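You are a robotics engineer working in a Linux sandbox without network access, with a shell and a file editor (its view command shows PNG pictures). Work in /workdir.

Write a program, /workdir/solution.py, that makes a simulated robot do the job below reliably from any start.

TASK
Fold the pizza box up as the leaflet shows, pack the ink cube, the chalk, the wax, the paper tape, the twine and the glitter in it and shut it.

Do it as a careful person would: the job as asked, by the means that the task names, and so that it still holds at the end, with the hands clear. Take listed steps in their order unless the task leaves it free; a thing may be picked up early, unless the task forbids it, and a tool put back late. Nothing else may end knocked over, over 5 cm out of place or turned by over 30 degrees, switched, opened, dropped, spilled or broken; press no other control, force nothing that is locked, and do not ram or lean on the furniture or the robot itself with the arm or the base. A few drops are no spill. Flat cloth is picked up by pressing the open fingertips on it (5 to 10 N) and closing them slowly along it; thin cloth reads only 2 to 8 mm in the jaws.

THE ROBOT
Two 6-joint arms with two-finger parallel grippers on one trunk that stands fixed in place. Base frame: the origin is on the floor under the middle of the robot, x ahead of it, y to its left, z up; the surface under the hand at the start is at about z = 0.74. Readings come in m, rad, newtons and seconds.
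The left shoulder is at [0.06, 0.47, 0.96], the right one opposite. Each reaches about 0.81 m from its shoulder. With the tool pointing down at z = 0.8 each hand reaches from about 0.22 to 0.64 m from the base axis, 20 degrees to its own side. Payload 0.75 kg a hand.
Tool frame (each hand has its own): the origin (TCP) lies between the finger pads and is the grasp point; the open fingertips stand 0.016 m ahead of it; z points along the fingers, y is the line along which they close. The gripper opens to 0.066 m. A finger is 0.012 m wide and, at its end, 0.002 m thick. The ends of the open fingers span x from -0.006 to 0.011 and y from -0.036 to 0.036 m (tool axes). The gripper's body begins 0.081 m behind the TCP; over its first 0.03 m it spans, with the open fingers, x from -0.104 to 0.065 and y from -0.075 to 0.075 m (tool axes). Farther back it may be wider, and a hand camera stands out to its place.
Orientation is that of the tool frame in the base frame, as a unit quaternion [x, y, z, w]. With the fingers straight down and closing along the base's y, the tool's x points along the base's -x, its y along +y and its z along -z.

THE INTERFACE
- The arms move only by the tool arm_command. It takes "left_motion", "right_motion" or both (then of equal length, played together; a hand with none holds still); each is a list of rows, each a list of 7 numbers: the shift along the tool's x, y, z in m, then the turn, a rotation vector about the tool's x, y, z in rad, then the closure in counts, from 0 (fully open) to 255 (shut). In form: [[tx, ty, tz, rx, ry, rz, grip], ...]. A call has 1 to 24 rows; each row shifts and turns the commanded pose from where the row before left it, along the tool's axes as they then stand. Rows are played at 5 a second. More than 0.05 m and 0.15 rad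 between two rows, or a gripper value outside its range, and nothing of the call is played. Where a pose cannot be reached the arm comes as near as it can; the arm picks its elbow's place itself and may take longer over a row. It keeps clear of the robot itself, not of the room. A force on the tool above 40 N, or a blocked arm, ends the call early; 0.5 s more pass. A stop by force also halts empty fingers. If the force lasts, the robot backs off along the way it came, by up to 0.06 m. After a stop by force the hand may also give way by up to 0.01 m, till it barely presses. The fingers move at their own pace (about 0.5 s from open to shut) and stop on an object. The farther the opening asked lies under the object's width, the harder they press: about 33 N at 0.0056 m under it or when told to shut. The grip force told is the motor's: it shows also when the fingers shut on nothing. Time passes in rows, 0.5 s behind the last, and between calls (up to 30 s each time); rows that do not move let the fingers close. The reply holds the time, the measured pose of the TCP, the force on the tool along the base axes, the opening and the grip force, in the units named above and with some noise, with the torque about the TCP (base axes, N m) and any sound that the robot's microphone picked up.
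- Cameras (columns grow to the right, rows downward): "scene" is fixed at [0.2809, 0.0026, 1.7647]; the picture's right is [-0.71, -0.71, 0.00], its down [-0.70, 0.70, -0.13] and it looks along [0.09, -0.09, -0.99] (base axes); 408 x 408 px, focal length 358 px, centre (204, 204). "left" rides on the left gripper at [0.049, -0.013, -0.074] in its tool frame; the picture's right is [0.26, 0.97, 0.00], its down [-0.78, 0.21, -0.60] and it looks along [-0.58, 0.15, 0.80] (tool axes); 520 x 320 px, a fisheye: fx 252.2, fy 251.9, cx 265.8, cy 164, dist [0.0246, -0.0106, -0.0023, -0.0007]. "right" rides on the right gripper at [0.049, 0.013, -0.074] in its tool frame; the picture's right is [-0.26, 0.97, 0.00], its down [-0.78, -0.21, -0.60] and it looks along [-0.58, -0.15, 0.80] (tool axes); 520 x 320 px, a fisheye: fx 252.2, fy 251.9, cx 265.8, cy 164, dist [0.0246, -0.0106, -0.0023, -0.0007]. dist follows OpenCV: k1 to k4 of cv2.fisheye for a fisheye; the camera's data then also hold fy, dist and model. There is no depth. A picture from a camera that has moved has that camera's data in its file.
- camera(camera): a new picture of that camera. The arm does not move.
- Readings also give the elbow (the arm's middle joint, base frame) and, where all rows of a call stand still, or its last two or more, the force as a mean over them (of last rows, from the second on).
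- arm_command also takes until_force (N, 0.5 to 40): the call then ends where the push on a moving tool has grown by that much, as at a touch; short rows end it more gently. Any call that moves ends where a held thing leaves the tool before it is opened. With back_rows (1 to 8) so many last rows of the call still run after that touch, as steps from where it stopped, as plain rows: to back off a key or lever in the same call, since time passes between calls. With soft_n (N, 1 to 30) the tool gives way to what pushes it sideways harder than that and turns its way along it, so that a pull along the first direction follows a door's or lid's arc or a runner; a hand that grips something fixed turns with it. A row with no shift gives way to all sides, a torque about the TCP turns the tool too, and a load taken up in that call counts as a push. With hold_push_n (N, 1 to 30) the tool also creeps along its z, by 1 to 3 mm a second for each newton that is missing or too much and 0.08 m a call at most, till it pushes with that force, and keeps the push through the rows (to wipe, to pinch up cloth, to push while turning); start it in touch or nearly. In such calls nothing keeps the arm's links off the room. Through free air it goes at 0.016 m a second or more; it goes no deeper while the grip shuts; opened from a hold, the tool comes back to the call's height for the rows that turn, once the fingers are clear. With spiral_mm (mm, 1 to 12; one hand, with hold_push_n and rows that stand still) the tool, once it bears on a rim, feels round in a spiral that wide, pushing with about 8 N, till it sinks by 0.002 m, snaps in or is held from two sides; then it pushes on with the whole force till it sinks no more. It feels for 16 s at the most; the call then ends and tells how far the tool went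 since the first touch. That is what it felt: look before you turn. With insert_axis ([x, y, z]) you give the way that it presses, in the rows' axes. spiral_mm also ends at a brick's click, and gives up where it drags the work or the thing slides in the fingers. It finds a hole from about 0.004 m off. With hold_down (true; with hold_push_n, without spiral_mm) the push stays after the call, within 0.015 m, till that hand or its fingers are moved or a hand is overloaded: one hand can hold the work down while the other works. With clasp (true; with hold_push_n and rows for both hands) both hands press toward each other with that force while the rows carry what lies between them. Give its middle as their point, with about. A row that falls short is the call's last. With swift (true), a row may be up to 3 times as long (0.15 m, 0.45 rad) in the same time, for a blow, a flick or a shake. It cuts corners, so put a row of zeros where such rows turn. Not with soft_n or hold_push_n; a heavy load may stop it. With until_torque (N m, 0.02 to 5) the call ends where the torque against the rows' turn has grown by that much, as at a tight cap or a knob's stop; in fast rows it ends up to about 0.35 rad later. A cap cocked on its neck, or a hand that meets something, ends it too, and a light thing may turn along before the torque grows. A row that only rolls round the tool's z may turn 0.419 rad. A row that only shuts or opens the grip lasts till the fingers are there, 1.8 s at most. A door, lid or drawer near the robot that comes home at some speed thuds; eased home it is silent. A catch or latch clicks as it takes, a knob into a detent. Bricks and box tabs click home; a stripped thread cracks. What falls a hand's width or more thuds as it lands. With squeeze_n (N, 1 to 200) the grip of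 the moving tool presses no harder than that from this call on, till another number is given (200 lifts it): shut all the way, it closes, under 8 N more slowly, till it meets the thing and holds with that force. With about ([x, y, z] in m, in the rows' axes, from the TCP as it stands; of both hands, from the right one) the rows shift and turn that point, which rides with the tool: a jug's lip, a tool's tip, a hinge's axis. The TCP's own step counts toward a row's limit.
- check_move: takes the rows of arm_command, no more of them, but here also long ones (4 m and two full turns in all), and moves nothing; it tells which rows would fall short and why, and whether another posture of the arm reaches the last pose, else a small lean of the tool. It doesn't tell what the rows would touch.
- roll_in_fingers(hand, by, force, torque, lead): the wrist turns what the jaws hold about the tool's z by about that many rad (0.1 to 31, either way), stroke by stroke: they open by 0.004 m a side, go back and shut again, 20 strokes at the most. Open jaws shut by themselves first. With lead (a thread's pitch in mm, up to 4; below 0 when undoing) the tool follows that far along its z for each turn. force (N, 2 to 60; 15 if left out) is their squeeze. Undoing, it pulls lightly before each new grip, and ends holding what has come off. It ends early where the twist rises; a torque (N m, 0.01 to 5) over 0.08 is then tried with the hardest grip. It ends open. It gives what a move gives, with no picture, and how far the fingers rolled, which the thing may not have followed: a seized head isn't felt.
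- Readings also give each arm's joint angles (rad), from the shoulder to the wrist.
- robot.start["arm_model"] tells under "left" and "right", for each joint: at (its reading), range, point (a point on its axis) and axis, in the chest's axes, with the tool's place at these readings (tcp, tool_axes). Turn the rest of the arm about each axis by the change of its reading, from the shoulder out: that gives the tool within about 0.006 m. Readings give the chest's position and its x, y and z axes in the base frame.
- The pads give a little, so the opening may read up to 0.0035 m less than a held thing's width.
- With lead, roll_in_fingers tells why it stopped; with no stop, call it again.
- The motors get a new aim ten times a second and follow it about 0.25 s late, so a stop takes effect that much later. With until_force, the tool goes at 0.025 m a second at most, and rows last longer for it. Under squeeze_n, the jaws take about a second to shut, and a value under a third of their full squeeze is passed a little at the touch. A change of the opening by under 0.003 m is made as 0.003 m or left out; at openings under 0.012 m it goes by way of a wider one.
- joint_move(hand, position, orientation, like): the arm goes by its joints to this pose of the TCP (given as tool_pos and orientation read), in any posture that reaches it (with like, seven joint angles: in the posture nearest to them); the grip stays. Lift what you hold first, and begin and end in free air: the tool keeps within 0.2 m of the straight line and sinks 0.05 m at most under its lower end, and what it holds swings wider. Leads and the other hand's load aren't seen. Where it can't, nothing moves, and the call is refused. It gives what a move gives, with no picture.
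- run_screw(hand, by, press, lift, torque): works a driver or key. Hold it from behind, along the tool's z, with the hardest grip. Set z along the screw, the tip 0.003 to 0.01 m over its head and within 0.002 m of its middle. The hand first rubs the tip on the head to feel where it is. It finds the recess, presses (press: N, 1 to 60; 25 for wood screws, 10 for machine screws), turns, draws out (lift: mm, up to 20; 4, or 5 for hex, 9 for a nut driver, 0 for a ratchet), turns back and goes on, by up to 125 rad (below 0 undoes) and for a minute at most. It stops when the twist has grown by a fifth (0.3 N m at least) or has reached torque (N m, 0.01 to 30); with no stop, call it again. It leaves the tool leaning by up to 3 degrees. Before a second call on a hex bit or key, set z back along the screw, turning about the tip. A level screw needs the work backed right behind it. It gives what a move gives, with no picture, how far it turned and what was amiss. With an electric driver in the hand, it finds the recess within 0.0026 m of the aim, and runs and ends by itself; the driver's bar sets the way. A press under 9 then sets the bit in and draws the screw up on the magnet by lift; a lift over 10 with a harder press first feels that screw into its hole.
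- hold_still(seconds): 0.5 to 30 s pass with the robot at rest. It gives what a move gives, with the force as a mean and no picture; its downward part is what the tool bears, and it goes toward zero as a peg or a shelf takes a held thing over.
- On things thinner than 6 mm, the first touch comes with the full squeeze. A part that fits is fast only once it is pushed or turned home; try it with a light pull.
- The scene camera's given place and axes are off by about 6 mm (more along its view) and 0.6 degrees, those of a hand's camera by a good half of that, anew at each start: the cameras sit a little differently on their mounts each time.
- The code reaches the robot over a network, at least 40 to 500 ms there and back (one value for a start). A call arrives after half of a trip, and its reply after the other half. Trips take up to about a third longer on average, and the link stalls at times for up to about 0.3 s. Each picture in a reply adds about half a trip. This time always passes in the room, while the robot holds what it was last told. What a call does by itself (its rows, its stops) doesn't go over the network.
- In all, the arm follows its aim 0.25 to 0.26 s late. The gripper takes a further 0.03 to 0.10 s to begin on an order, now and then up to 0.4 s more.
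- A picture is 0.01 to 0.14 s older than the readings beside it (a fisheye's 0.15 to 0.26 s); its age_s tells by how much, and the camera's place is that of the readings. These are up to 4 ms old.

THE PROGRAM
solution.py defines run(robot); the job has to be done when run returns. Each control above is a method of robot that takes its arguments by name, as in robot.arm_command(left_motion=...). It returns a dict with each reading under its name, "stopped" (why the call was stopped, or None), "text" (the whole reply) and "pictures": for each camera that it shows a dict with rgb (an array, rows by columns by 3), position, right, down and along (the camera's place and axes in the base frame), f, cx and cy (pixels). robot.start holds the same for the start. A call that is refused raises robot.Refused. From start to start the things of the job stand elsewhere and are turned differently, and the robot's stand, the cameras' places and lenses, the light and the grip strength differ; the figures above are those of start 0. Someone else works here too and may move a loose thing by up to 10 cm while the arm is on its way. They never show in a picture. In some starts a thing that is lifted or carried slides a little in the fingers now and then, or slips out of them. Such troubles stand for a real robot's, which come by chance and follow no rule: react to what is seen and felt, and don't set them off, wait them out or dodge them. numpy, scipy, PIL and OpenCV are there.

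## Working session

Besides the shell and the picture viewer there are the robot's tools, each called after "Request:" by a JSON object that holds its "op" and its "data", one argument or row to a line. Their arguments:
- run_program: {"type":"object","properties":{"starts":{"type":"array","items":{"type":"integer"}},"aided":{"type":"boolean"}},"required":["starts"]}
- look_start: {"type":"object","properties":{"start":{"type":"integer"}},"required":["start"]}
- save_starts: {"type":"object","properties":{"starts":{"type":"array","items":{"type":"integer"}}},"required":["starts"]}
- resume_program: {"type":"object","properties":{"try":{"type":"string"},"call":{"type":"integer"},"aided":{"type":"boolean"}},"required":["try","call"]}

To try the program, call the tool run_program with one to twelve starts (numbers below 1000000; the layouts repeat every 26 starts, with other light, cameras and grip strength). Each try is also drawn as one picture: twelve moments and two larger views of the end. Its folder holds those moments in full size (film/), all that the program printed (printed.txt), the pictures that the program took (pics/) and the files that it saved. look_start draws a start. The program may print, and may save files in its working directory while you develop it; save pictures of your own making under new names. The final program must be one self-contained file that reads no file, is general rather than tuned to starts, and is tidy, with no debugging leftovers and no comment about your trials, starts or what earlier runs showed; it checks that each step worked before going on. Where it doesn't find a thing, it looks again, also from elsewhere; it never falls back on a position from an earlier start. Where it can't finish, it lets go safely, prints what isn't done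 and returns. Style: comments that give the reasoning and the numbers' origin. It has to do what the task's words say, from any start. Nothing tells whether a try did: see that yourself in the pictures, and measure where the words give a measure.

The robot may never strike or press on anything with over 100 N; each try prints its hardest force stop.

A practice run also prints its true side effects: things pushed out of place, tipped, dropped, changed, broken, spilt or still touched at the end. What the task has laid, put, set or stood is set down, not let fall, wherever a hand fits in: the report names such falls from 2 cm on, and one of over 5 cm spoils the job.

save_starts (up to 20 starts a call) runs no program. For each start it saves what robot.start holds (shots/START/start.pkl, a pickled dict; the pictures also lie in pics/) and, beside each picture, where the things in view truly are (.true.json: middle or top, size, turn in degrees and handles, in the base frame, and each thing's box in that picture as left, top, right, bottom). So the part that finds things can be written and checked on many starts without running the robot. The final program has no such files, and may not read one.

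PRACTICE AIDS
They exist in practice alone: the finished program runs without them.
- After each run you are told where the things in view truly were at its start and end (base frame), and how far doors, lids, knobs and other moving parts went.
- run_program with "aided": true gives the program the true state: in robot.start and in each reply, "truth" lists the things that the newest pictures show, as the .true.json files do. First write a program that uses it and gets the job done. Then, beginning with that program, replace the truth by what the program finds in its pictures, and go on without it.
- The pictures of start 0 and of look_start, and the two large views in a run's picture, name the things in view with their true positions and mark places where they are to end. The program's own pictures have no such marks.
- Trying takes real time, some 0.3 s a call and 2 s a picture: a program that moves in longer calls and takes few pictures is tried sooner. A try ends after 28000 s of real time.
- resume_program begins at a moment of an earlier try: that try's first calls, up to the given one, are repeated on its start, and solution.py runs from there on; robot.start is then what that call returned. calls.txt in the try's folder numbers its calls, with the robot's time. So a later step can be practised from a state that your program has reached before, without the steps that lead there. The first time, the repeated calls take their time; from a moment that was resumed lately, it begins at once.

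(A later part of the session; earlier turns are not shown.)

```bash
cd /workdir; cat src/80_fold.py src/90_run.py
```

```text
# ---------------------------------------------------------------- folding

KEPT = 0.57                              # the share of its greatest bend that a crease keeps, as measured
FRONT = carried_by("front")
# The states in which the front wall and the lid come to rest. Others would look much the same from above.
RAISED = states({"front": range(0, 61, 4), "top": range(0, 31, 6), "inner": [2]})
UNROLLED = states({"front": range(46, 59, 4), "top": range(20, 61, 8), "inner": range(0, 71, 10)})
ROLLED = [dict.fromkeys(FRONT, 89)]
UNSHUT = states({"back": range(35, 66, 5), "lid": range(0, 67, 6), "flap": [66]})
SHUT = states({"back": (84, 89), "lid": range(80, 97, 4), "flap": [88]})


class Folder(Planner):
    """The steps of the leaflet. Each crease is bent well past its place, kept there for two seconds and eased back."""

    def __init__(self, robot):
        super().__init__(robot)
        self.more = dict.fromkeys(CREASES, 0.0)          # degrees to bend further where a crease has kept too little

    def catch_edge(self, stroke):
        """Press a fingertip against the cut edge of a flap that lies flat."""
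        box = self.box
        beside = stroke.on_edge(box, 0, off=0.004)
        down = line(stroke.arm.goal, raised(beside, 0.008), 0.02) + line(raised(beside, 0.008), beside, 0.003)
        across = [beside] * 2 + [stroke.on_edge(box, 0, off=0.002)] + [stroke.on_edge(box, 0, f) for f in (0, 3, 6, 8)]
        across += [stroke.on_edge(box, 2, f) for f in np.linspace(10, stroke.grip, 3)]
        # The fingertip bears on the table with 4 N till it has the edge, so that it cannot ride over the card.
        self.push(stroke.arm, down + [aim._replace(push=aim.push - 4 * UP) for aim in across])

    def lift_edge(self, stroke):
        """Lift a flat flap by its cut edge and lay it down again. Tells how far it got. Each aim starts from where the
        finger truly is: one that ran ahead would make the soft arm ease its push on the edge."""
        arm, box, lift = stroke.arm, self.box, 0.0
        self.catch_edge(stroke)
        angle, run_on = stroke.lifted(box, arm.now)
        for _ in range(20):
            if angle >= stroke.LIFT or run_on > 0.012:       # by so much the edge has slipped off the pad
                break
            self.push(arm, [stroke.on_edge(box, angle + 3, stroke.grip, -run_on, lift)] * 2)
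            rise, run_on = stroke.lifted(box, arm.now)
            angle, lift = rise, np.clip(lift + 0.7 * (angle + 3 - rise), 0, 18)
        if run_on > 0.012:
            self.push(arm, [Aim(arm.now.p + UP * 0.005, arm.goal.R, OPEN)])
            angle = 0
        else:
            back = zip(np.linspace(angle, 10, 4), np.linspace(1, 0.3, 4) * stroke.grip)
            self.push(arm, [stroke.on_edge(box, a, f, -run_on) for a, f in back] + [stroke.on_edge(box, 10, off=0.004)])
        self.hands.move(arm, raised(stroke.on_edge(box, 0, off=0.004), 0.04), rest=1)
        self.estimate.loosen(0.006, 4)
        return angle

    def bend_flap(self, stroke):
        """Push a flap that stands off the table over, and ease it back."""
        arm, box, end = stroke.arm, self.box, stroke.end
        start = box.angles[stroke.name]
        angles = np.r_[np.arange(start, 45, 3), np.arange(max(45, start), end - 15, 5)]
        forces = np.interp(angles, [20, 60, 90], [14, 9, 7]) * (WALL / stroke.length) ** 0.5
        ramp = [stroke.behind(box, start, f) for f in np.linspace(0, forces[0], 4)[:-1]]
        self.push(arm, line(arm.goal, stroke.behind(box, start, off=0.005), 0.006) + ramp
                  + [stroke.behind(box, a, f) for a, f in zip(angles, forces)])
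        asked, got = angles[-1], stroke.bent(box, arm.now)
        for _ in range(4):
            if got < end - 3:
                more = np.linspace(asked, asked + min(20, end - got), 4)[1:]
                self.push(arm, [stroke.behind(box, a, 7) for a in more])
                asked, got = more[-1], stroke.bent(box, arm.now)
        self.hands.wait(2)
        rest = KEPT * got - 8
        back = [stroke.behind(box, a, f) for a, f in zip(np.linspace(got, rest, 8), np.linspace(4, 0, 8))]
        clear = stroke.behind(box, rest, off=0.004)
        self.push(arm, back + [clear] + line(clear, raised(clear, 0.038)))
        self.hands.move(arm, arm.goal._replace(width=OPEN), rest=2)
        self.estimate.loosen(0.006, 3)

    def fold_flap(self, name, arms, stations, wanted):
        """Bend a side, a wing or the lid's flap so that it comes to rest at about the wanted angle."""
        stroke = self.get_ready(FlapStroke.options(arms, name, wanted / KEPT + self.more[name], stations)).stroke
        if self.box.angles[name] < 6:
            lifted = self.lift_edge(stroke)
            self.estimate.expect({name: 0.6 * max(0, lifted - 11)}, 2)     # the first 11 degrees are elastic
            if lifted < 17:
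                raise Failed("its edge slipped off the finger")
            self.look(stroke.arm)
        self.bend_flap(stroke)
        self.estimate.expect(dict.fromkeys(carried_by(name)[1:], -6), 6)   # a side's ears rub on the card under them
        self.measure(states({name: range(0, 130, 4)}), stroke.arm)
        short = wanted - self.box.angles[name]
        self.more[name] += np.clip(short, 0, 5) / KEPT if short < 20 else 0     # with more the finger had slipped

    def fold_ear(self, name, arm):
        hands = self.hands
        stroke = self.get_ready(EarStroke.options([arm], name, 86 / KEPT + self.more[name])).stroke
        box = self.box
        start = box.angles[name]
        hands.follow({arm: line(arm.goal, stroke.aim(box, start, 0.04), 0.015) + [stroke.aim(box, start)]}, rest=4, squeeze_n=10)
        if arm.opening < 0.0005:
            raise Failed("the fingers missed it")
        hands.follow({arm: [stroke.aim(box, a) for a in np.linspace(start, stroke.end, 24)]})
        hands.wait(2)
        back, last = [stroke.aim(box, a) for a in np.linspace(stroke.end, 95, 9)], stroke.last(box)
        hands.follow({arm: back + line(back[-1], last, 0.003) + [last._replace(width=0.03)]}, rest=2)
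        hands.move(arm, raised(arm.goal, 0.04), raised(arm.goal._replace(width=OPEN), 0.05), rest=1, squeeze_n=200)
        self.estimate.expect({stroke.side: 83}, 4)
        self.estimate.loosen(0.003, 2)
        self.measure(states({name: range(-10, 130, 5)}), arm)
        self.more[name] = 8 * (40 < self.box.angles[name] < 80)

    def raise_front(self):
        stroke = self.get_ready(FrontStroke.options(self.arms, "front", 88, (0, -15, 15))).stroke
        arm, paths = stroke.arm, [(stroke.RAISE, (42, 32, 20))]
        if self.box.angles["front"] + self.box.angles["top"] < 20:
            paths.insert(0, (stroke.BREAK, (2, 28, 7)))
            if self.lift_edge(stroke) < 17:
                raise Failed("its edge slipped off the finger")
            self.estimate.expect({"front": 2, "top": 2}, 2)
            self.look(arm)
        box = self.box
        for path, rest in paths:
            ramp = [stroke.against(box, *path[0, :3], path[0, 3] * share) for share in (0, 0.3, 0.6)]
            over = sum(stages(partial(stroke.against, box), path, 7), [])
            self.push(arm, line(arm.goal, stroke.against(box, *path[0, :3], off=0.006), 0.006) + ramp + over)
            self.hands.wait(2)
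            back = [stroke.against(box, *node) for node in np.linspace(path[-1], (*rest, 0), 10)]
            self.push(arm, back + [stroke.against(box, *rest, off=0.006)])
        self.hands.move(arm, raised(arm.goal._replace(width=OPEN), 0.05), rest=1)
        self.estimate.loosen(0.006, 3)
        self.measure(RAISED, arm)

    def roll_front(self):
        """Roll the wall's top and the inner wall over, and press the tabs home."""
        hands, plan = self.hands, self.get_ready(RollStroke.options(self.arms))
        stroke, arm, box = plan.stroke, plan.stroke.arm, self.box
        path, hands.heard = np.vstack([stroke.start(box), stroke.PATH]), ""
        hands.move(arm, stroke.aim(box, *path[0], off=0.016), step=0.015)
        for aims in stages(partial(stroke.aim, box), path, 8):
            hands.rub(self.braced(arm, aims))
        self.rock(stroke, box)
        self.estimate.expect(dict(zip(FRONT, stroke.SHUT)), 1)
        self.let_go()
        self.latch(hands.other(arm), plan.box.carry(plan.helps[1], box))
        hands.move(arm, raised(arm.goal, 0.04), raised(arm.goal._replace(width=OPEN), 0.06), rest=1)
        if self.clicked():                                   # the doubled wall traps the front ears, and they the sides
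            self.estimate.expect(dict.fromkeys(["side+", "side-", "front ear+", "front ear-"], 89), 2)
        self.estimate.loosen(0.005, 3)
        self.measure(ROLLED + UNROLLED, arm)

    def rock(self, stroke, box):
        """Pinch the inner wall against the front wall, till the tabs have passed over the floor to their slots."""
        hands, arm, (first, last) = self.hands, stroke.arm, stroke.ROCK
        for _ in range(4):
            wide = stroke.pinch(box, *first)._replace(width=first[2] + 0.005)
            hands.rub({arm: line(arm.goal, wide, 0.004)}, squeeze_n=200)
            if arm.now.p[2] - wide.p[2] > 0.012:
                raise Failed("the inner wall has caught on the ears")
            hands.rub({arm: [stroke.pinch(box, *first)._replace(width=0.0)]}, rest=2)
            for lean, depth, _ in np.linspace(first, last, 6)[1:]:
                hands.rub({arm: [stroke.pinch(box, lean, depth, arm.opening)._replace(width=0.0)]}, rest=1)
            hands.wait(1)
            if arm.opening < stroke.PASSED:
                hands.rub({arm: [stroke.pinch(box, *last)._replace(width=0.0)]}, rest=2, squeeze_n=9)
                return
        raise Failed("its tabs do not get to their slots")

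    def clicked(self):
        return "click" in self.hands.heard

    def latch(self, arm, aims):
        """Press the ridge of the wall that the other hand pinches, which drives the tabs into their slots."""
        hands, pincher, way = self.hands, self.hands.other(arm), unit(aims[1].push)
        self.travel(arm, aims[0])
        self.press(arm, aims[1]._replace(push=14 * way))
        force = 14
        with suppress(Failed):
            # The reading includes the joints' friction, and the robot stops at 40 N of it.
            while not self.clicked() and arm.force[2] < 35 and force < RollStroke.LATCH + 6:
                force += np.clip((36 - arm.force[2]) / 3, 1.5, 5)
                hands.rub({arm: [staying(force * way)]}, rest=2)
        # Without the friction of the pinch the same push seats the tabs fully.
        hands.rub({pincher: [pincher.goal._replace(width=0.02)]}, rest=2, squeeze_n=200)
        with suppress(Failed):
            hands.follow({arm: [staying(np.clip(force, 24, RollStroke.LATCH) * way)] * 2}, rest=4)
        hands.follow({arm: [arm.goal] + through([arm.goal, raised(arm.goal, 0.012), raised(backed(arm.goal, 0.04), 0.025)], 0.01)})

    def raise_back(self):
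        hands, stroke = self.hands, self.get_ready(BackStroke.options(self.arms, 95)).stroke
        arm, box = stroke.arm, self.box
        start = box.angles["back"]
        hands.follow({arm: line(arm.goal, stroke.aim(box, start, 0.03), 0.015) + [stroke.aim(box, start)]}, rest=4, squeeze_n=10)
        if arm.opening < 0.0005:
            raise Failed("the fingers missed the wing")
        hands.follow({arm: [stroke.aim(box, a) for a in np.linspace(start, stroke.end, 32)]})
        hands.wait(2)
        hands.follow({arm: [stroke.aim(box, a) for a in np.linspace(stroke.end, 50, 12)] + [stroke.aim(box, 50, 0.03)]}, rest=2)
        hands.move(arm, backed(arm.goal, 0.04), backed(arm.goal._replace(width=OPEN), 0.06), rest=1, squeeze_n=200)
        self.estimate.expect({"lid": 0}, 3)
        self.estimate.unsettle(["wing" + arm.mark, "back ear+", "back ear-"], 3)
        self.estimate.loosen(0.005, 3)
        self.measure(states({"back": range(0, 70, 2)}), arm)

    def lid_strokes(self):
        return LidStroke.options(self.arms, "back", 90, (0, -20, 20))

    def lower_lid(self, stroke, hold):
        """Stand the back wall up and bend the lid down till its flap is about to pass over the front wall."""
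        hands, arm, other, box = self.hands, stroke.arm, self.hands.other(stroke.arm), self.box
        self.park(arm)
        self.travel(other, hold[0])
        self.look(other)
        self.press(other, box.carry(hold, self.box)[1])
        self.arrive(arm, stroke.outline(self.box)[0])
        box = self.box
        start = box.angles["back"], box.angles["lid"]
        hands.move(arm, stroke.aim(box, *start, off=0.015), step=0.015)
        hands.move(arm, stroke.aim(box, *start), step=0.005)
        nodes = np.r_[np.linspace(start, (90, start[1]), 9)[1:], np.linspace((90, start[1]), (90, 45), 17)[1:]]
        hands.follow({arm: [stroke.aim(box, *node, 2) for node in nodes]})
        lifted = raised(other.goal, 0.004)
        hands.follow({other: [other.goal, lifted] + line(lifted, backed(other.goal, 0.08))})
        hands.follow({arm: [stroke.aim(box, 90, a, 2) for a in np.linspace(45, stroke.LOWERED, 9)[1:]]}, rest=1)
        self.estimate.expect({"back": 89, "lid": stroke.LOWERED}, 3)
        self.estimate.loosen(0.006, 2)
        self.look(arm)

    def tuck_lid(self):
        hands, plan = self.hands, self.arrange(self.lid_strokes())
        stroke, arm, other = plan.stroke, plan.stroke.arm, hands.other(plan.stroke.arm)
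        self.lower_lid(stroke, plan.box.carry(plan.helps[0], self.box))
        box, ahead = self.box, self.box.axes[:, 0]
        hands.move(arm, stroke.jig(box, *stroke.TUCK[0]), step=0.004)
        above, clear, stop = plan.box.carry(plan.helps[1], box)
        self.travel(other, above)
        hands.follow({other: line(above, clear, 0.015) + line(clear, stop, 0.003)})
        for aims in stages(partial(stroke.jig, box), stroke.TUCK, 4):
            hands.rub({arm: aims, other: [stop._replace(push=-max(0, aim.push @ ahead) * ahead) for aim in aims]})
        # A flap that has missed the way in stands on the front wall and keeps the lid from following.
        if arm.now.p[2] - arm.goal.p[2] < 0.005:
            hands.rub({arm: [stroke.on_lid(box, *stroke.CLOSE[0])]}, rest=2)
            for aims in stages(partial(stroke.on_lid, box), stroke.CLOSE, 4):
                hands.rub({arm: aims})
            hands.wait(2)
        hands.move(other, clear, raised(clear, 0.08))
        self.park(other)
        self.leave_lid(arm)

    def press_lid(self):
        """Press a lid home whose flap is in."""
        box, best = self.box, (NO_ROOM, None)
        for arm in self.arms:
            spots = [(abs(y) / 300, "lid", 205, y) for y in (0, -30, 30)]
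            total, aims = roomiest(arm, holds(box.bent({"back": 89, "lid": 92}), arm, spots, 10), self.clutter(), best[0])
            best = (total, arm, aims) if aims else best
        if best[1] is None:
            raise NoRoom("no hand reaches the lid")
        _, arm, (_, down) = best
        self.park(self.hands.other(arm))
        self.arrive(arm, raised(down._replace(width=OPEN), 0.07))
        down, = box.carry([down], self.box)
        self.hands.move(arm, raised(down, 0.03), rest=2)
        self.hands.move(arm, raised(down, 0.008), step=0.004)
        self.press(arm, down)
        self.hands.wait(2)
        self.leave_lid(arm)

    def leave_lid(self, arm):
        """A lid that has not stayed follows the finger up, so the hand rises till it is over the open lid's edge."""
        here = arm.goal
        self.hands.follow({arm: line(here, raised(here, 0.02), 0.004) + line(raised(here, 0.02), raised(here._replace(width=OPEN), 0.14))}, rest=2)
        self.estimate.loosen(0.005, 3)
        self.measure(SHUT + UNSHUT, arm)

    def flap_in(self):
        """Nothing else would keep the lid so far down."""
        return self.box.angles["back"] + self.box.angles["lid"] > 164

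    def shut_lid(self):
        self.let_go()
        if not self.flap_in():
            self.tuck_lid()
        if self.flap_in() and not self.is_shut():
            self.press_lid()

    def is_shut(self):
        """Level is 180 degrees; pressed home, the lid sinks some 3 more."""
        return self.box.angles["back"] + self.box.angles["lid"] > 177


# ---------------------------------------------------------------- the job

# What is to be done, how, the test of whether it is, and the creases to look for again after a mishap.
Step = namedtuple("Step", "what act done sought")


class Job(Packer):

    TRIES = 5

    def bent_to(self, least):
        return lambda: all(self.box.angles[name] >= degrees for name, degrees in least.items())

    def flap_step(self, what, name, arms, stations, wanted, least):
        return Step(f"fold the {what} up", partial(self.fold_flap, name, arms, stations, wanted),
                    self.bent_to({name: least}), states({name: range(0, 130, 3)}))

    def ear_step(self, ear, arm):
        name, side = ear + arm.mark, "side" + arm.mark
        return Step(f"fold the {arm.name} {ear} in", partial(self.fold_ear, name, arm),
                    self.bent_to({name: 75, side: 72}), states({name: range(-12, 110, 8), side: range(60, 91, 6)}))

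    def steps(self, arms):
        """The leaflet's steps, with the packing before the last; of each pair that of the first arm comes first."""
        anywhere, rolled = (0, -25, 25, -50, 50), self.bent_to({"front": 80, "top": 70, "inner": 70})
        return (
            [self.flap_step(arm.name + " side", "side" + arm.mark, [arm], anywhere, 84, 75) for arm in arms]
            + [self.ear_step(ear, arm) for arm in arms for ear in ("front ear", "back ear")]
            + [Step("raise the front wall", self.raise_front, self.bent_to({"front": 30}), RAISED),
               Step("roll the front wall over and lock it", self.roll_front, lambda: self.clicked() and rolled(), ROLLED + UNROLLED)]
            # A wing that leans outward would land on the side wall. The flap is to press against the front wall.
            + [self.flap_step(arm.name + " wing", "wing" + arm.mark, [arm], (184, 164, 204), 95, 88) for arm in arms]
            + [self.flap_step("lid's flap", "flap", self.arms, anywhere, 64, 55),
               Step("raise the back wall", self.raise_back, self.bent_to({"back": 30}), states({"back": range(0, 70, 2)})),
               Step("make room for the lid", self.make_room, None, None)]
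            + [Step(f"pack the {thing.name}", partial(self.pack, thing), partial(self.packed, thing), None) for thing in THINGS]
            + [Step("see that all is in the box", self.take_stock, None, None),
               Step("shut the lid", self.shut_lid, self.is_shut, SHUT + UNSHUT)])

    def get_bearings(self):
        for arm in self.arms:
            self.hands.jump(arm, self.home(arm))
        self.survey()
        self.calibrate()
        self.survey()

    def carry_out(self, step):
        """Do a step till it is seen to be done; after each mishap, with the hands withdrawn, look at everything anew."""
        for count in range(self.TRIES):
            try:
                if count and step.sought:
                    self.measure(step.sought)
                elif count:
                    self.withdraw()
                    self.survey()
                if not (step.done and step.done()):
                    step.act()
                if not step.done or step.done():
                    return True
                print(f"{step.what}: not as it should be yet")
            except (Failed, self.hands.robot.Refused) as why:
                print(f"{step.what}: {why}")
        return False

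    def do(self):
        """Gives the steps that are not done."""
        if not self.carry_out(Step("find the box and the things", self.get_bearings, None, None)):
            return self.steps(self.arms)
        # The side that is folded second has the first in the way of the holding hand, so the easier one comes first.
        steps = self.steps(sorted(self.arms, key=lambda arm: self.plan(self.box, FlapStroke.options([arm], "side" + arm.mark, 147, (0,))).total))
        while steps and self.carry_out(steps[0]):
            steps.pop(0)
        return steps


def run(robot):
    job = Job(robot)
    left = job.do()
    job.withdraw()
    for arm in job.arms:
        with suppress(Failed, robot.Refused):
            job.park(arm)
    print("Not done: " + "; ".join(step.what for step in left) if left else "The box is folded, packed and shut.")
```

```bash
cd /workdir; cat src/60_strokes.py
```

```text
# ---------------------------------------------------------------- strokes

TIP_HALF = 5.2 * MM                  # half the width of a fingertip's edge
HOLD = 28.0                          # N; with less the push on an edge slides the box


def astride(crease, lean, sideways, flip):
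    """Tool axes with one finger beyond the other as seen from the crease. The tips lean toward the crease by `lean`
    and along it by `sideways` degrees; `flip` (1 or -1) picks the side on which the camera rides."""
    y = flip * crease.out
    upright = np.array([np.cross(y, -crease.up), y, -crease.up]).T
    return about(crease.axis, -lean) @ about(crease.out, sideways) @ upright


def one_finger(crease, R, width, tip, outer=1, push=None):
    """The aim that puts the lowest part of the outer (1) or inner (-1) fingertip's pad at a point."""
    finger = R[:, 1] * np.sign(R[:, 1] @ crease.out) * outer * width / 2
    corner = -R[:, 0] * TIP_HALF * np.clip(R[:, 0] @ crease.up / 0.1, -1, 1)
    return Aim(tip - finger - corner, R, width, push)


def holds(box, arm, spots, force=HOLD):
    """Ways (price, aims) to press a level panel down with the shut fingertips, at one of the spots (price, panel, x, y)."""
    options = []
    spots = [(price, box.on(panel, [x * MM, y * MM, 0]) + UP * CARD / 2) for price, panel, x, y in spots]
    away = bearing(spots[0][1] - arm.chain.shoulder)
    for lean, swerve, roll in product((15, 28, 42), (-35, 0, 35), (0, 90, -90, 180)):
        R = attitude(away + swerve, lean, away + swerve + roll)
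        lowest = (finger_points(0.0) @ R.T)[:, 2].min()
        for price, spot in spots:
            aim = Aim(spot - UP * lowest, R, 0.0, -force * UP)
            options.append((price + abs(lean - 22) / 400 + abs(swerve) / 1000 + abs(roll) / 2000, [backed(aim, 0.06), aim]))
    return options


def on_flank(point, heading, lean, roll, inward, force):
    """Aims that press the flank of the shut fingers on the top of a wall. Fingertips would dig into the card."""
    R = attitude(heading, lean, heading + roll)
    flank = finger_points(0.0, 0.015, 2)[1::2] @ R.T
    aim = Aim(point - flank[np.argmin(flank @ (UP + 0.3 * inward))], R, 0.0, force * (0.15 * inward - UP))
    return [raised(aim, 0.02), aim]


def stages(aim, nodes, count):
    """For each leg between rows of arguments to `aim`, so many aims along it."""
    return [[aim(*node) for node in np.linspace(a, b, count + 1)[1:]] for a, b in zip(nodes, nodes[1:])]


class Stroke:
    """A way for one hand to bend the crease `name` to the angle `end`, touching only the panels `touches`.
    outline(box) gives a few aims that span the room it needs, the first of them in free air."""

    def __init__(self, arm, name, end, station=0, sideways=0, flip=1, price=0.0):
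        """`station` is the hand's place along the crease (mm); for `sideways` and `flip` see astride."""
        self.arm, self.name, self.end, self.touches = arm, name, end, carried_by(name)
        self.station, self.sideways, self.flip, self.price = station, sideways, flip, price

    @classmethod
    def options(cls, arms, name, end, stations):
        return [cls(arm, name, end, station, sideways, flip, abs(sideways) / 150 + abs(station - stations[0]) / 300)
                for arm, station, sideways, flip in product(arms, stations, (0, -15, 15, -30, 30), (1, -1))]

    def card(self, box):
        """Points of the card that stand off the table at some time of the stroke."""
        bends = np.linspace(box.angles[self.name], self.end, 5)
        return np.vstack([box.standing()] + [box.bent({self.name: a}).standing(carried_by(self.name)) for a in bends])

    def helps(self, box, other):
        """For each job of the other hand: its options, the card that is in its way, the working hand's aims meanwhile."""
        spots = [spot for spot in self.hold_spots() if depth_in(spot[1], spot[2:]) >= 12]
        return [(holds(box, other, spots), self.card(box), self.outline(box))]


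class FlapStroke(Stroke):
    """Raises a flap that lies on the table and bends it over, with the pad of one open finger. No fingertip gets under
    card that lies flat: the pad first lifts the cut edge by friction till the crease keeps a little of the bend."""

    LEAN = 6            # degrees; with 25 the edge slips off the pad
    LIFT = 22           # degrees; some 8 of them stay

    @property
    def length(self):
        """From the crease to the cut edge, in mm."""
        return WALL if self.name.startswith("side") else 31

    def hand(self, crease, degrees, tip, push):
        """The idle finger stays over the card; as the flap rises it can come in and make room for the other hand."""
        width = np.interp(degrees, [40, 80], [OPEN, 0.024])
        return one_finger(crease, astride(crease, self.LEAN, self.sideways, self.flip), width, tip, push=push)

    @property
    def grip(self):
        """The push (N) on the cut edge that friction needs; a shorter flap is the stiffer lever."""
        return 18 * (WALL / self.length) ** 0.4

    def on_edge(self, box, degrees, force=0.0, off=0.0, lift=0.0):
        """The fingertip against the cut edge, or `off` metres clear of it, pushing toward the crease and lifting."""
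        crease = Crease(box, self.name)
        way = crease.way(degrees)
        tip = crease.face(self.station, self.length, degrees) + off * way
        return self.hand(crease, degrees, tip, lift * crease.way(degrees + 90) - force * way)

    def behind(self, box, degrees, force=0.0, off=0.0):
        """The finger behind the flap. Its edge slides up the pad as it rises; past upright the tip pushes its face."""
        crease = Crease(box, self.name)
        edge = crease.face(self.station, self.length, degrees)
        depth = min((0.27 * self.length + abs(self.sideways) / 15 * (degrees > 55)) * MM, edge[2] - TABLE_Z)
        inward = crease.way(max(degrees, 90) + 90)
        tip = edge - depth * crease.way(max(degrees, 90 - self.LEAN)) - off * inward
        return self.hand(crease, degrees, tip, force * inward)

    def tip(self, crease, now):
        return now.p - one_finger(crease, now.R, now.width, np.zeros(3)).p

    def bent(self, box, now):
        """The flap's angle by where the fingertip behind it has got to."""
        crease = Crease(box, self.name)
        return crease.angle(self.tip(crease, now))

    def lifted(self, box, now):
        """While lifting: the flap's angle by the fingertip's height, and how far (m) that has run on toward the crease."""
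        crease = Crease(box, self.name)
        tip = self.tip(crease, now) - crease.origin
        angle = np.arcsin(np.clip((tip @ crease.up + 0.0005) / (self.length * MM), -1, 1))
        return np.degrees(angle), self.length * MM * np.cos(angle) - tip @ crease.out

    def hold_spots(self):
        """Off the line of the push the box would turn, and far from the crease it would tip."""
        parent, point, axis, _ = PANELS[self.name]
        along, inward = np.abs(axis), np.array([axis[1], -axis[0]])
        return [(abs(aside) / 80 + (deep - 70) / 200, parent, *(point + (self.station + aside) * along + deep * inward))
                for aside in (0, -20, 20) for deep in (75, 95, 115)]

    def outline(self, box):
        start = self.behind(box, box.angles[self.name], off=0.004)
        return [raised(start, 0.04), start, self.on_edge(box, 5, self.grip)] + [self.behind(box, a) for a in np.linspace(45, self.end, 4)]


class EarStroke(Stroke):
    """Pinches an ear and turns it about its crease. A mere push would tip the limp side over instead, till the ear's
    corner digs into the floor."""

    RADIUS, HEIGHT = 35, 23              # mm of the fingertips from the ear's crease and from the side's

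    def __init__(self, arm, name, end, upright, flip):
        """The side is kept at `upright` degrees meanwhile: the more it leans out, the farther the hand reaches."""
        super().__init__(arm, name, end, flip=flip, price=(86 - upright) / 40)
        self.upright, self.side, self.sign = upright, PANELS[name][0], 1 if name[-1] == "+" else -1
        self.touches = [name, self.side]

    @classmethod
    def options(cls, arms, name, end):
        return [cls(arm, name, end, upright, flip) for arm, upright, flip in product(arms, (86, 78, 70), (1, -1))]

    def aim(self, box, degrees, width=0.0, upright=None):
        crease = Crease(box.bent({self.side: upright or self.upright}), self.name)
        y, z = self.flip * crease.way(degrees + 90), -self.sign * crease.along
        tip = crease.origin + (self.RADIUS * crease.way(degrees) - (HALF_Y + self.HEIGHT) * z) * MM
        return Aim(tip, np.array([np.cross(y, z), y, z]).T, width)

    def hold_spots(self):
        return [(abs(x) / 300 + y / 500, "floor", x, -self.sign * y) for x in (0, -25, 25) for y in (5, 35)]

    def outline(self, box):
        start = self.aim(box, box.angles[self.name], OPEN)
        return ([raised(start, 0.04), start._replace(width=0.04)] + [self.aim(box, a) for a in np.linspace(30, self.end, 5)]
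                + [self.last(box)])

    def last(self, box):
        """A crease stays anywhere within some 8 degrees of its rest, so the side is left as upright as it will stay."""
        return self.aim(box, 90, upright=89)


class FrontStroke(FlapStroke):
    """Raises the front wall by the inner wall's edge. Of the three creases in a row the one that is bent furthest
    first gives for good. That has to be the wall top's, so the finger keeps low and pushes the edge inward."""

    LIFT, length = 25, 83
    # The front wall's angle, the bend above it, how far the tip is below the edge (mm), and the push (N).
    BREAK = np.array([(2, 2, 4, 9), (8, 14, 4, 10), (12, 28, 4, 11), (12, 55, 7, 7.5)])
    # Then the finger takes a deeper hold and follows the wall's own arc. With a bend over 90 only the top would give.
    RAISE = np.array([(2, 35, 20, 4), (16, 58, 20, 5), (45, 60, 20, 5), (85, 60, 20, 5)])

    def against(self, box, wall, bend, depth, force=0.0, off=0.0):
        crease = Crease(box, "front")
        edge = Crease(box.bent({"front": wall}), "top").face(self.station, 44, bend)
        depth = min((depth + abs(self.sideways) / 15) * MM, edge[2] - TABLE_Z)
        inward = crease.way(max(wall + bend, 90) + 90)
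        tip = edge - depth * crease.way(max(wall + bend, 90 - self.LEAN)) - off * inward
        width = np.interp(wall + bend, [40, 100], [OPEN, 0.036])
        return one_finger(crease, astride(crease, self.LEAN, self.sideways, self.flip), width, tip, push=force * inward)

    def outline(self, box):
        start = self.against(box, *self.BREAK[0, :3], off=0.006)
        return [raised(start, 0.04), start, self.on_edge(box, 5, self.grip)] + [self.against(box, *node) for node in self.RAISE[1:]]


class RollStroke(Stroke):
    """Rolls the wall top and the inner wall over. One fingertip bends them while the other comes down outside the
    front wall, so that in the end the doubled wall stands between the pads. The other hand then presses its ridge."""

    # Angles of front wall, wall top and inner wall; the fingertip's distance from the inner wall's crease and the
    # outer pad's gap to the wall (mm); the push (N) across the inner wall.
    PATH = np.array([(86, 52, 10, 30, 12, 4),        # upright first, or the inner wall would drag the ears in
                     (89, 70, 15, 32, 10, 6),
                     (89, 85, 35, 33, 7, 7),         # the inner wall breaks over the ears and sweeps them back
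                     (89, 88, 62, 33, 4, 4)])        # here the tabs come to stand on the floor
    # To pass on to their slots they have to lift the wall top. A plain pinch locks; so the hand rocks about the wall's
    # upper corner meanwhile, and the inner pad drags the inner wall up. Lean, depth of the tips (mm), opening (m):
    ROCK = np.array([(-15, 24, 0.031), (2, 24, 0.010)])
    PASSED = 0.013                                   # m between the pads; three layers of card read 0.008 to 0.010
    LATCH = 31                                       # N at the most; the tabs click at about 27
    SHUT = 90, 60, 120

    @classmethod
    def options(cls, arms):
        strokes = [cls(arm, "front", 90, station * arm.side, sideways * arm.side, flip, abs(sideways - 15) / 100 + (55 - station) / 200)
                   for arm, station, sideways, flip in product(arms, (45, 55), (5, 15, 25), (1, -1))]
        for stroke in strokes:
            stroke.touches += ["front ear+", "front ear-"]
        return strokes

    def aim(self, box, wall, top, bend, radius, gap, force=0.0, off=0.0):
        crease, inner = Crease(box, "front"), Crease(box.bent({"front": wall, "top": top}), "inner")
        outward, total = inner.way(bend - 90), wall + top + bend
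        # Leaning, the outer finger reaches lower than the inner one.
        R = astride(crease, np.interp(total, [100, 150, 200, 245], [5, 25, 25, 0]), self.sideways, self.flip)
        tip = inner.face(self.station, radius, bend) + (off + np.interp(total, [150, 200], [0.002, 0])) * outward
        # The outer pad meets the wall at its upper corner or with its tip.
        corner, jaws, normal = crease.face(self.station, WALL, wall) - tip, self.flip * R[:, 1], crease.way(wall - 90)
        width = max(corner @ jaws, corner @ normal / (jaws @ normal)) + gap * MM
        width = np.clip(width * np.interp(total, [115, 145], [0, 1]), 0, OPEN)
        return one_finger(crease, R, width, tip, outer=-1, push=-force * outward)

    def pinch(self, box, lean, depth, opening):
        """The outer pad on the wall's upper corner."""
        crease = Crease(box, "front")
        R = astride(crease, lean, self.sideways, self.flip)
        return one_finger(crease, R, opening, crease.face(self.station, WALL, 90) - depth * MM * crease.way(90 - lean))

    def start(self, box):
        return *(box.angles[name] for name in carried_by("front")), *self.PATH[0, 3:5], 0

    def hold_spots(self):
        return [(abs(y - self.station) / 300 + x / 300, "floor", x, y) for x in (10, 35) for y in range(-60, 61, 30)]

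    def helps(self, box, other):
        presses = [(y / 500 + (60 - lean) / 100 + abs(across - 50) / 300,
                    on_flank(box.at(-63, y * other.side, 45.5), box.yaw - (90 - across) * other.side, lean, roll, box.axes[:, 0], self.LATCH))
                   for y, lean, across, roll in product((20, 35, 50), (50, 55, 60), (35, 50, 65), (90, -90))]
        return super().helps(box, other) + [(presses, box.standing(carried_by("back")), [self.pinch(box, *self.ROCK[1])])]

    def outline(self, box):
        start = self.aim(box, *self.start(box), off=0.016)
        return [raised(start, 0.04), start] + [self.aim(box, *node) for node in self.PATH[:3]] + [self.pinch(box, *node) for node in self.ROCK]


class BackStroke(Stroke):
    """Raises the back wall, with the lid in line with it, by pinching a wing. The wing turns between the pads."""

    HEIGHT, OVERLAP = 22, 9                        # mm: the pivot off the lid, and the tips beyond it

    @classmethod
    def options(cls, arms, end):
        return [cls(arm, "back", end, 160, lean, flip, lean / 200) for arm, lean, flip in product(arms, (0, 15, 30), (1, -1))]

    def aim(self, box, degrees, width=0.0):
        bent, wing = box.bent({"back": degrees}), "wing" + self.arm.mark
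        crease = Crease(bent, wing)
        pivot = crease.origin + (self.station * crease.along + self.HEIGHT * crease.way(bent.angles[wing])) * MM
        R = astride(Crease(box.bent({"back": 0}), wing), 0, 0, self.flip)
        R = about(Crease(box, "back").axis, np.interp(degrees, [0, 90], [self.sideways, 44])) @ R
        return Aim(pivot + R[:, 2] * self.OVERLAP * MM, R, width)

    def hold_spots(self):
        return [(abs(x - 10) / 300 + y / 300, "floor", x, -self.arm.side * y) for x in (-20, 0, 20) for y in (25, 45)]

    def outline(self, box):
        start = self.aim(box, box.angles["back"], 0.03)
        return [raised(start._replace(width=OPEN), 0.04), start] + [self.aim(box, a) for a in np.linspace(30, self.end, 4)]


class LidStroke(Stroke):
    """Pushes the lid shut from behind with the far finger, while the near one tucks the flap in. The other hand holds
    the box down by a side wall at first, and stands behind the back wall during the tuck."""

    LENGTH, DEPTH = 129, 25                        # mm: the lid, and the far fingertip below its edge
    BENT = 108                                     # degrees; from 100 on the flap's edge clears the inner wall
    JAWS = 57                                      # mm; opening them fully then frees the flap
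    RADIUS = JAWS * np.tan(np.radians(BENT - 90)) - 2        # mm of the near fingertip below the flap's crease
    LOWERED, TUCKED = 66, 80                       # the lid's angles; at 75 the flap's edge is level with the wall top
    # The tuck, as arguments of jig: the near pad closes in and bends the flap, and the lid sinks.
    TUCK = np.array([(LOWERED, 34, 0, 1.5), (LOWERED, 16, 1.5, 1.5), (LOWERED, 6, 3, 1.5), (LOWERED, 0, 6, 1),
                     (LOWERED + 2, 0, 12, 1), (74, 0, 12, 1.5), (TUCKED, 0, 12, 2.5), (TUCKED, 0, 3, 3)])
    # The rest, as arguments of on_lid. The hand rolls on the far fingertip: were that to slide, it would drag the box.
    CLOSE = np.array([(TUCKED, -8, 70, 3), (82, 0, 69, 4), (86, 6, 69, 5), (90, 10, 69, 7), (93, 10, 69, 11)])

    def aim(self, box, wall, bend, force=0.0, off=0.0):
        """The far fingertip on the lid. The hand leans more and more, which keeps the near one above the flap."""
        crease, total = Crease(box, "back"), wall + bend
        edge = Crease(box.bent({"back": wall}), "lid").face(self.station, self.LENGTH, bend)
        inward = crease.way(max(total, 90) + 90)
        tip = edge - self.DEPTH * MM * crease.way(max(total, 84)) - off * inward
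        R = astride(crease, np.interp(total, [110, 145], [6, 22]), self.sideways, self.flip)
        return one_finger(crease, R, OPEN, tip, push=force * inward)

    def jig(self, box, bend, short=0.0, along=0.0, down=1.0):
        """The far fingertip on the lid and the near pad flat on the bent flap, or `short` mm before it. Once the pad
        touches the flap's root it sets the flap's angle, however hard it pushes along the lid (N)."""
        crease, bent = Crease(box, "back"), box.bent({"back": 90, "lid": bend})
        forward = crease.way(90 + bend)
        near = Crease(bent, "flap").face(self.station, self.RADIUS, self.BENT) + short * MM * forward
        R = astride(crease, 180 - bend - self.BENT, self.sideways, self.flip)
        width = np.interp(short, [16, 34], [self.JAWS * MM, OPEN])
        return one_finger(crease, R, width, near, outer=-1, push=down * crease.way(180 + bend) - along * forward)

    def on_lid(self, box, bend, lean, radius, force):
        """The far fingertip on the lid, so many mm from its crease."""
        crease = Crease(box, "back")
        tip = Crease(box.bent({"back": 90}), "lid").face(self.station, radius, bend)
        return one_finger(crease, astride(crease, lean, self.sideways, self.flip), OPEN, tip, push=force * crease.way(180 + bend))

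    def helps(self, box, other):
        inward, behind = -other.side * box.axes[:, 1], box.axes[:, 0]
        downs = [((60 - lean) / 100 + abs(swerve) / 300,
                  on_flank(box.at(-25, other.side * 85, 40.5), bearing(inward) + swerve, lean, roll, inward, 14))
                 for lean, swerve, roll in product((50, 55, 60), (-30, -15, 0, 15, 30), (90, -90))]
        stops = []
        for lean, back in product((15, 30, 45), (0, 90, 180, 270)):
            R = attitude(bearing(inward), lean, box.yaw + back)
            fingers = finger_points(0.0, 0.04, 11) @ R.T
            nearest = (fingers[fingers[:, 2] < 0.019] @ behind).min()
            stop = Aim(box.at(70.5, self.station, 26) - nearest * behind, R, 0.0)
            clear = stop._replace(p=stop.p + 0.012 * behind)
            stops.append((lean / 300, [raised(clear, 0.04), clear, stop]))
        upright, outline = box.bent({"back": 90}), self.outline(box)
        return [(downs, np.vstack([upright.bent({"lid": a}).standing(self.touches) for a in (0, 15, 30, 45)]), outline[:5]),
                (stops, np.zeros((0, 3)), outline[5:])]

    def outline(self, box):
        start = self.aim(box, box.angles["back"], box.angles["lid"], off=0.015)
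        return ([raised(start, 0.05), start] + [self.aim(box, 90, a) for a in (0, 22, 45, self.LOWERED)]
                + [self.jig(box, *self.TUCK[0]), self.jig(box, self.TUCKED), self.on_lid(box, *self.CLOSE[-1])])


def side_grips(box, arm):
    """Ways (price, aim) to pinch the side wall that is nearer to an arm."""
    crease, angle = Crease(box, "side" + arm.mark), box.angles["side" + arm.mark]
    return [(abs(station) / 300 + abs(sideways) / 150,
             Aim(crease.origin + (station * crease.along + 24 * crease.way(angle)) * MM, astride(crease, 90 - angle, sideways, flip), 0.03))
            for station, sideways, flip in product((0, -30, 30), (0, -15, 15, -30, 30), (1, -1))]
```

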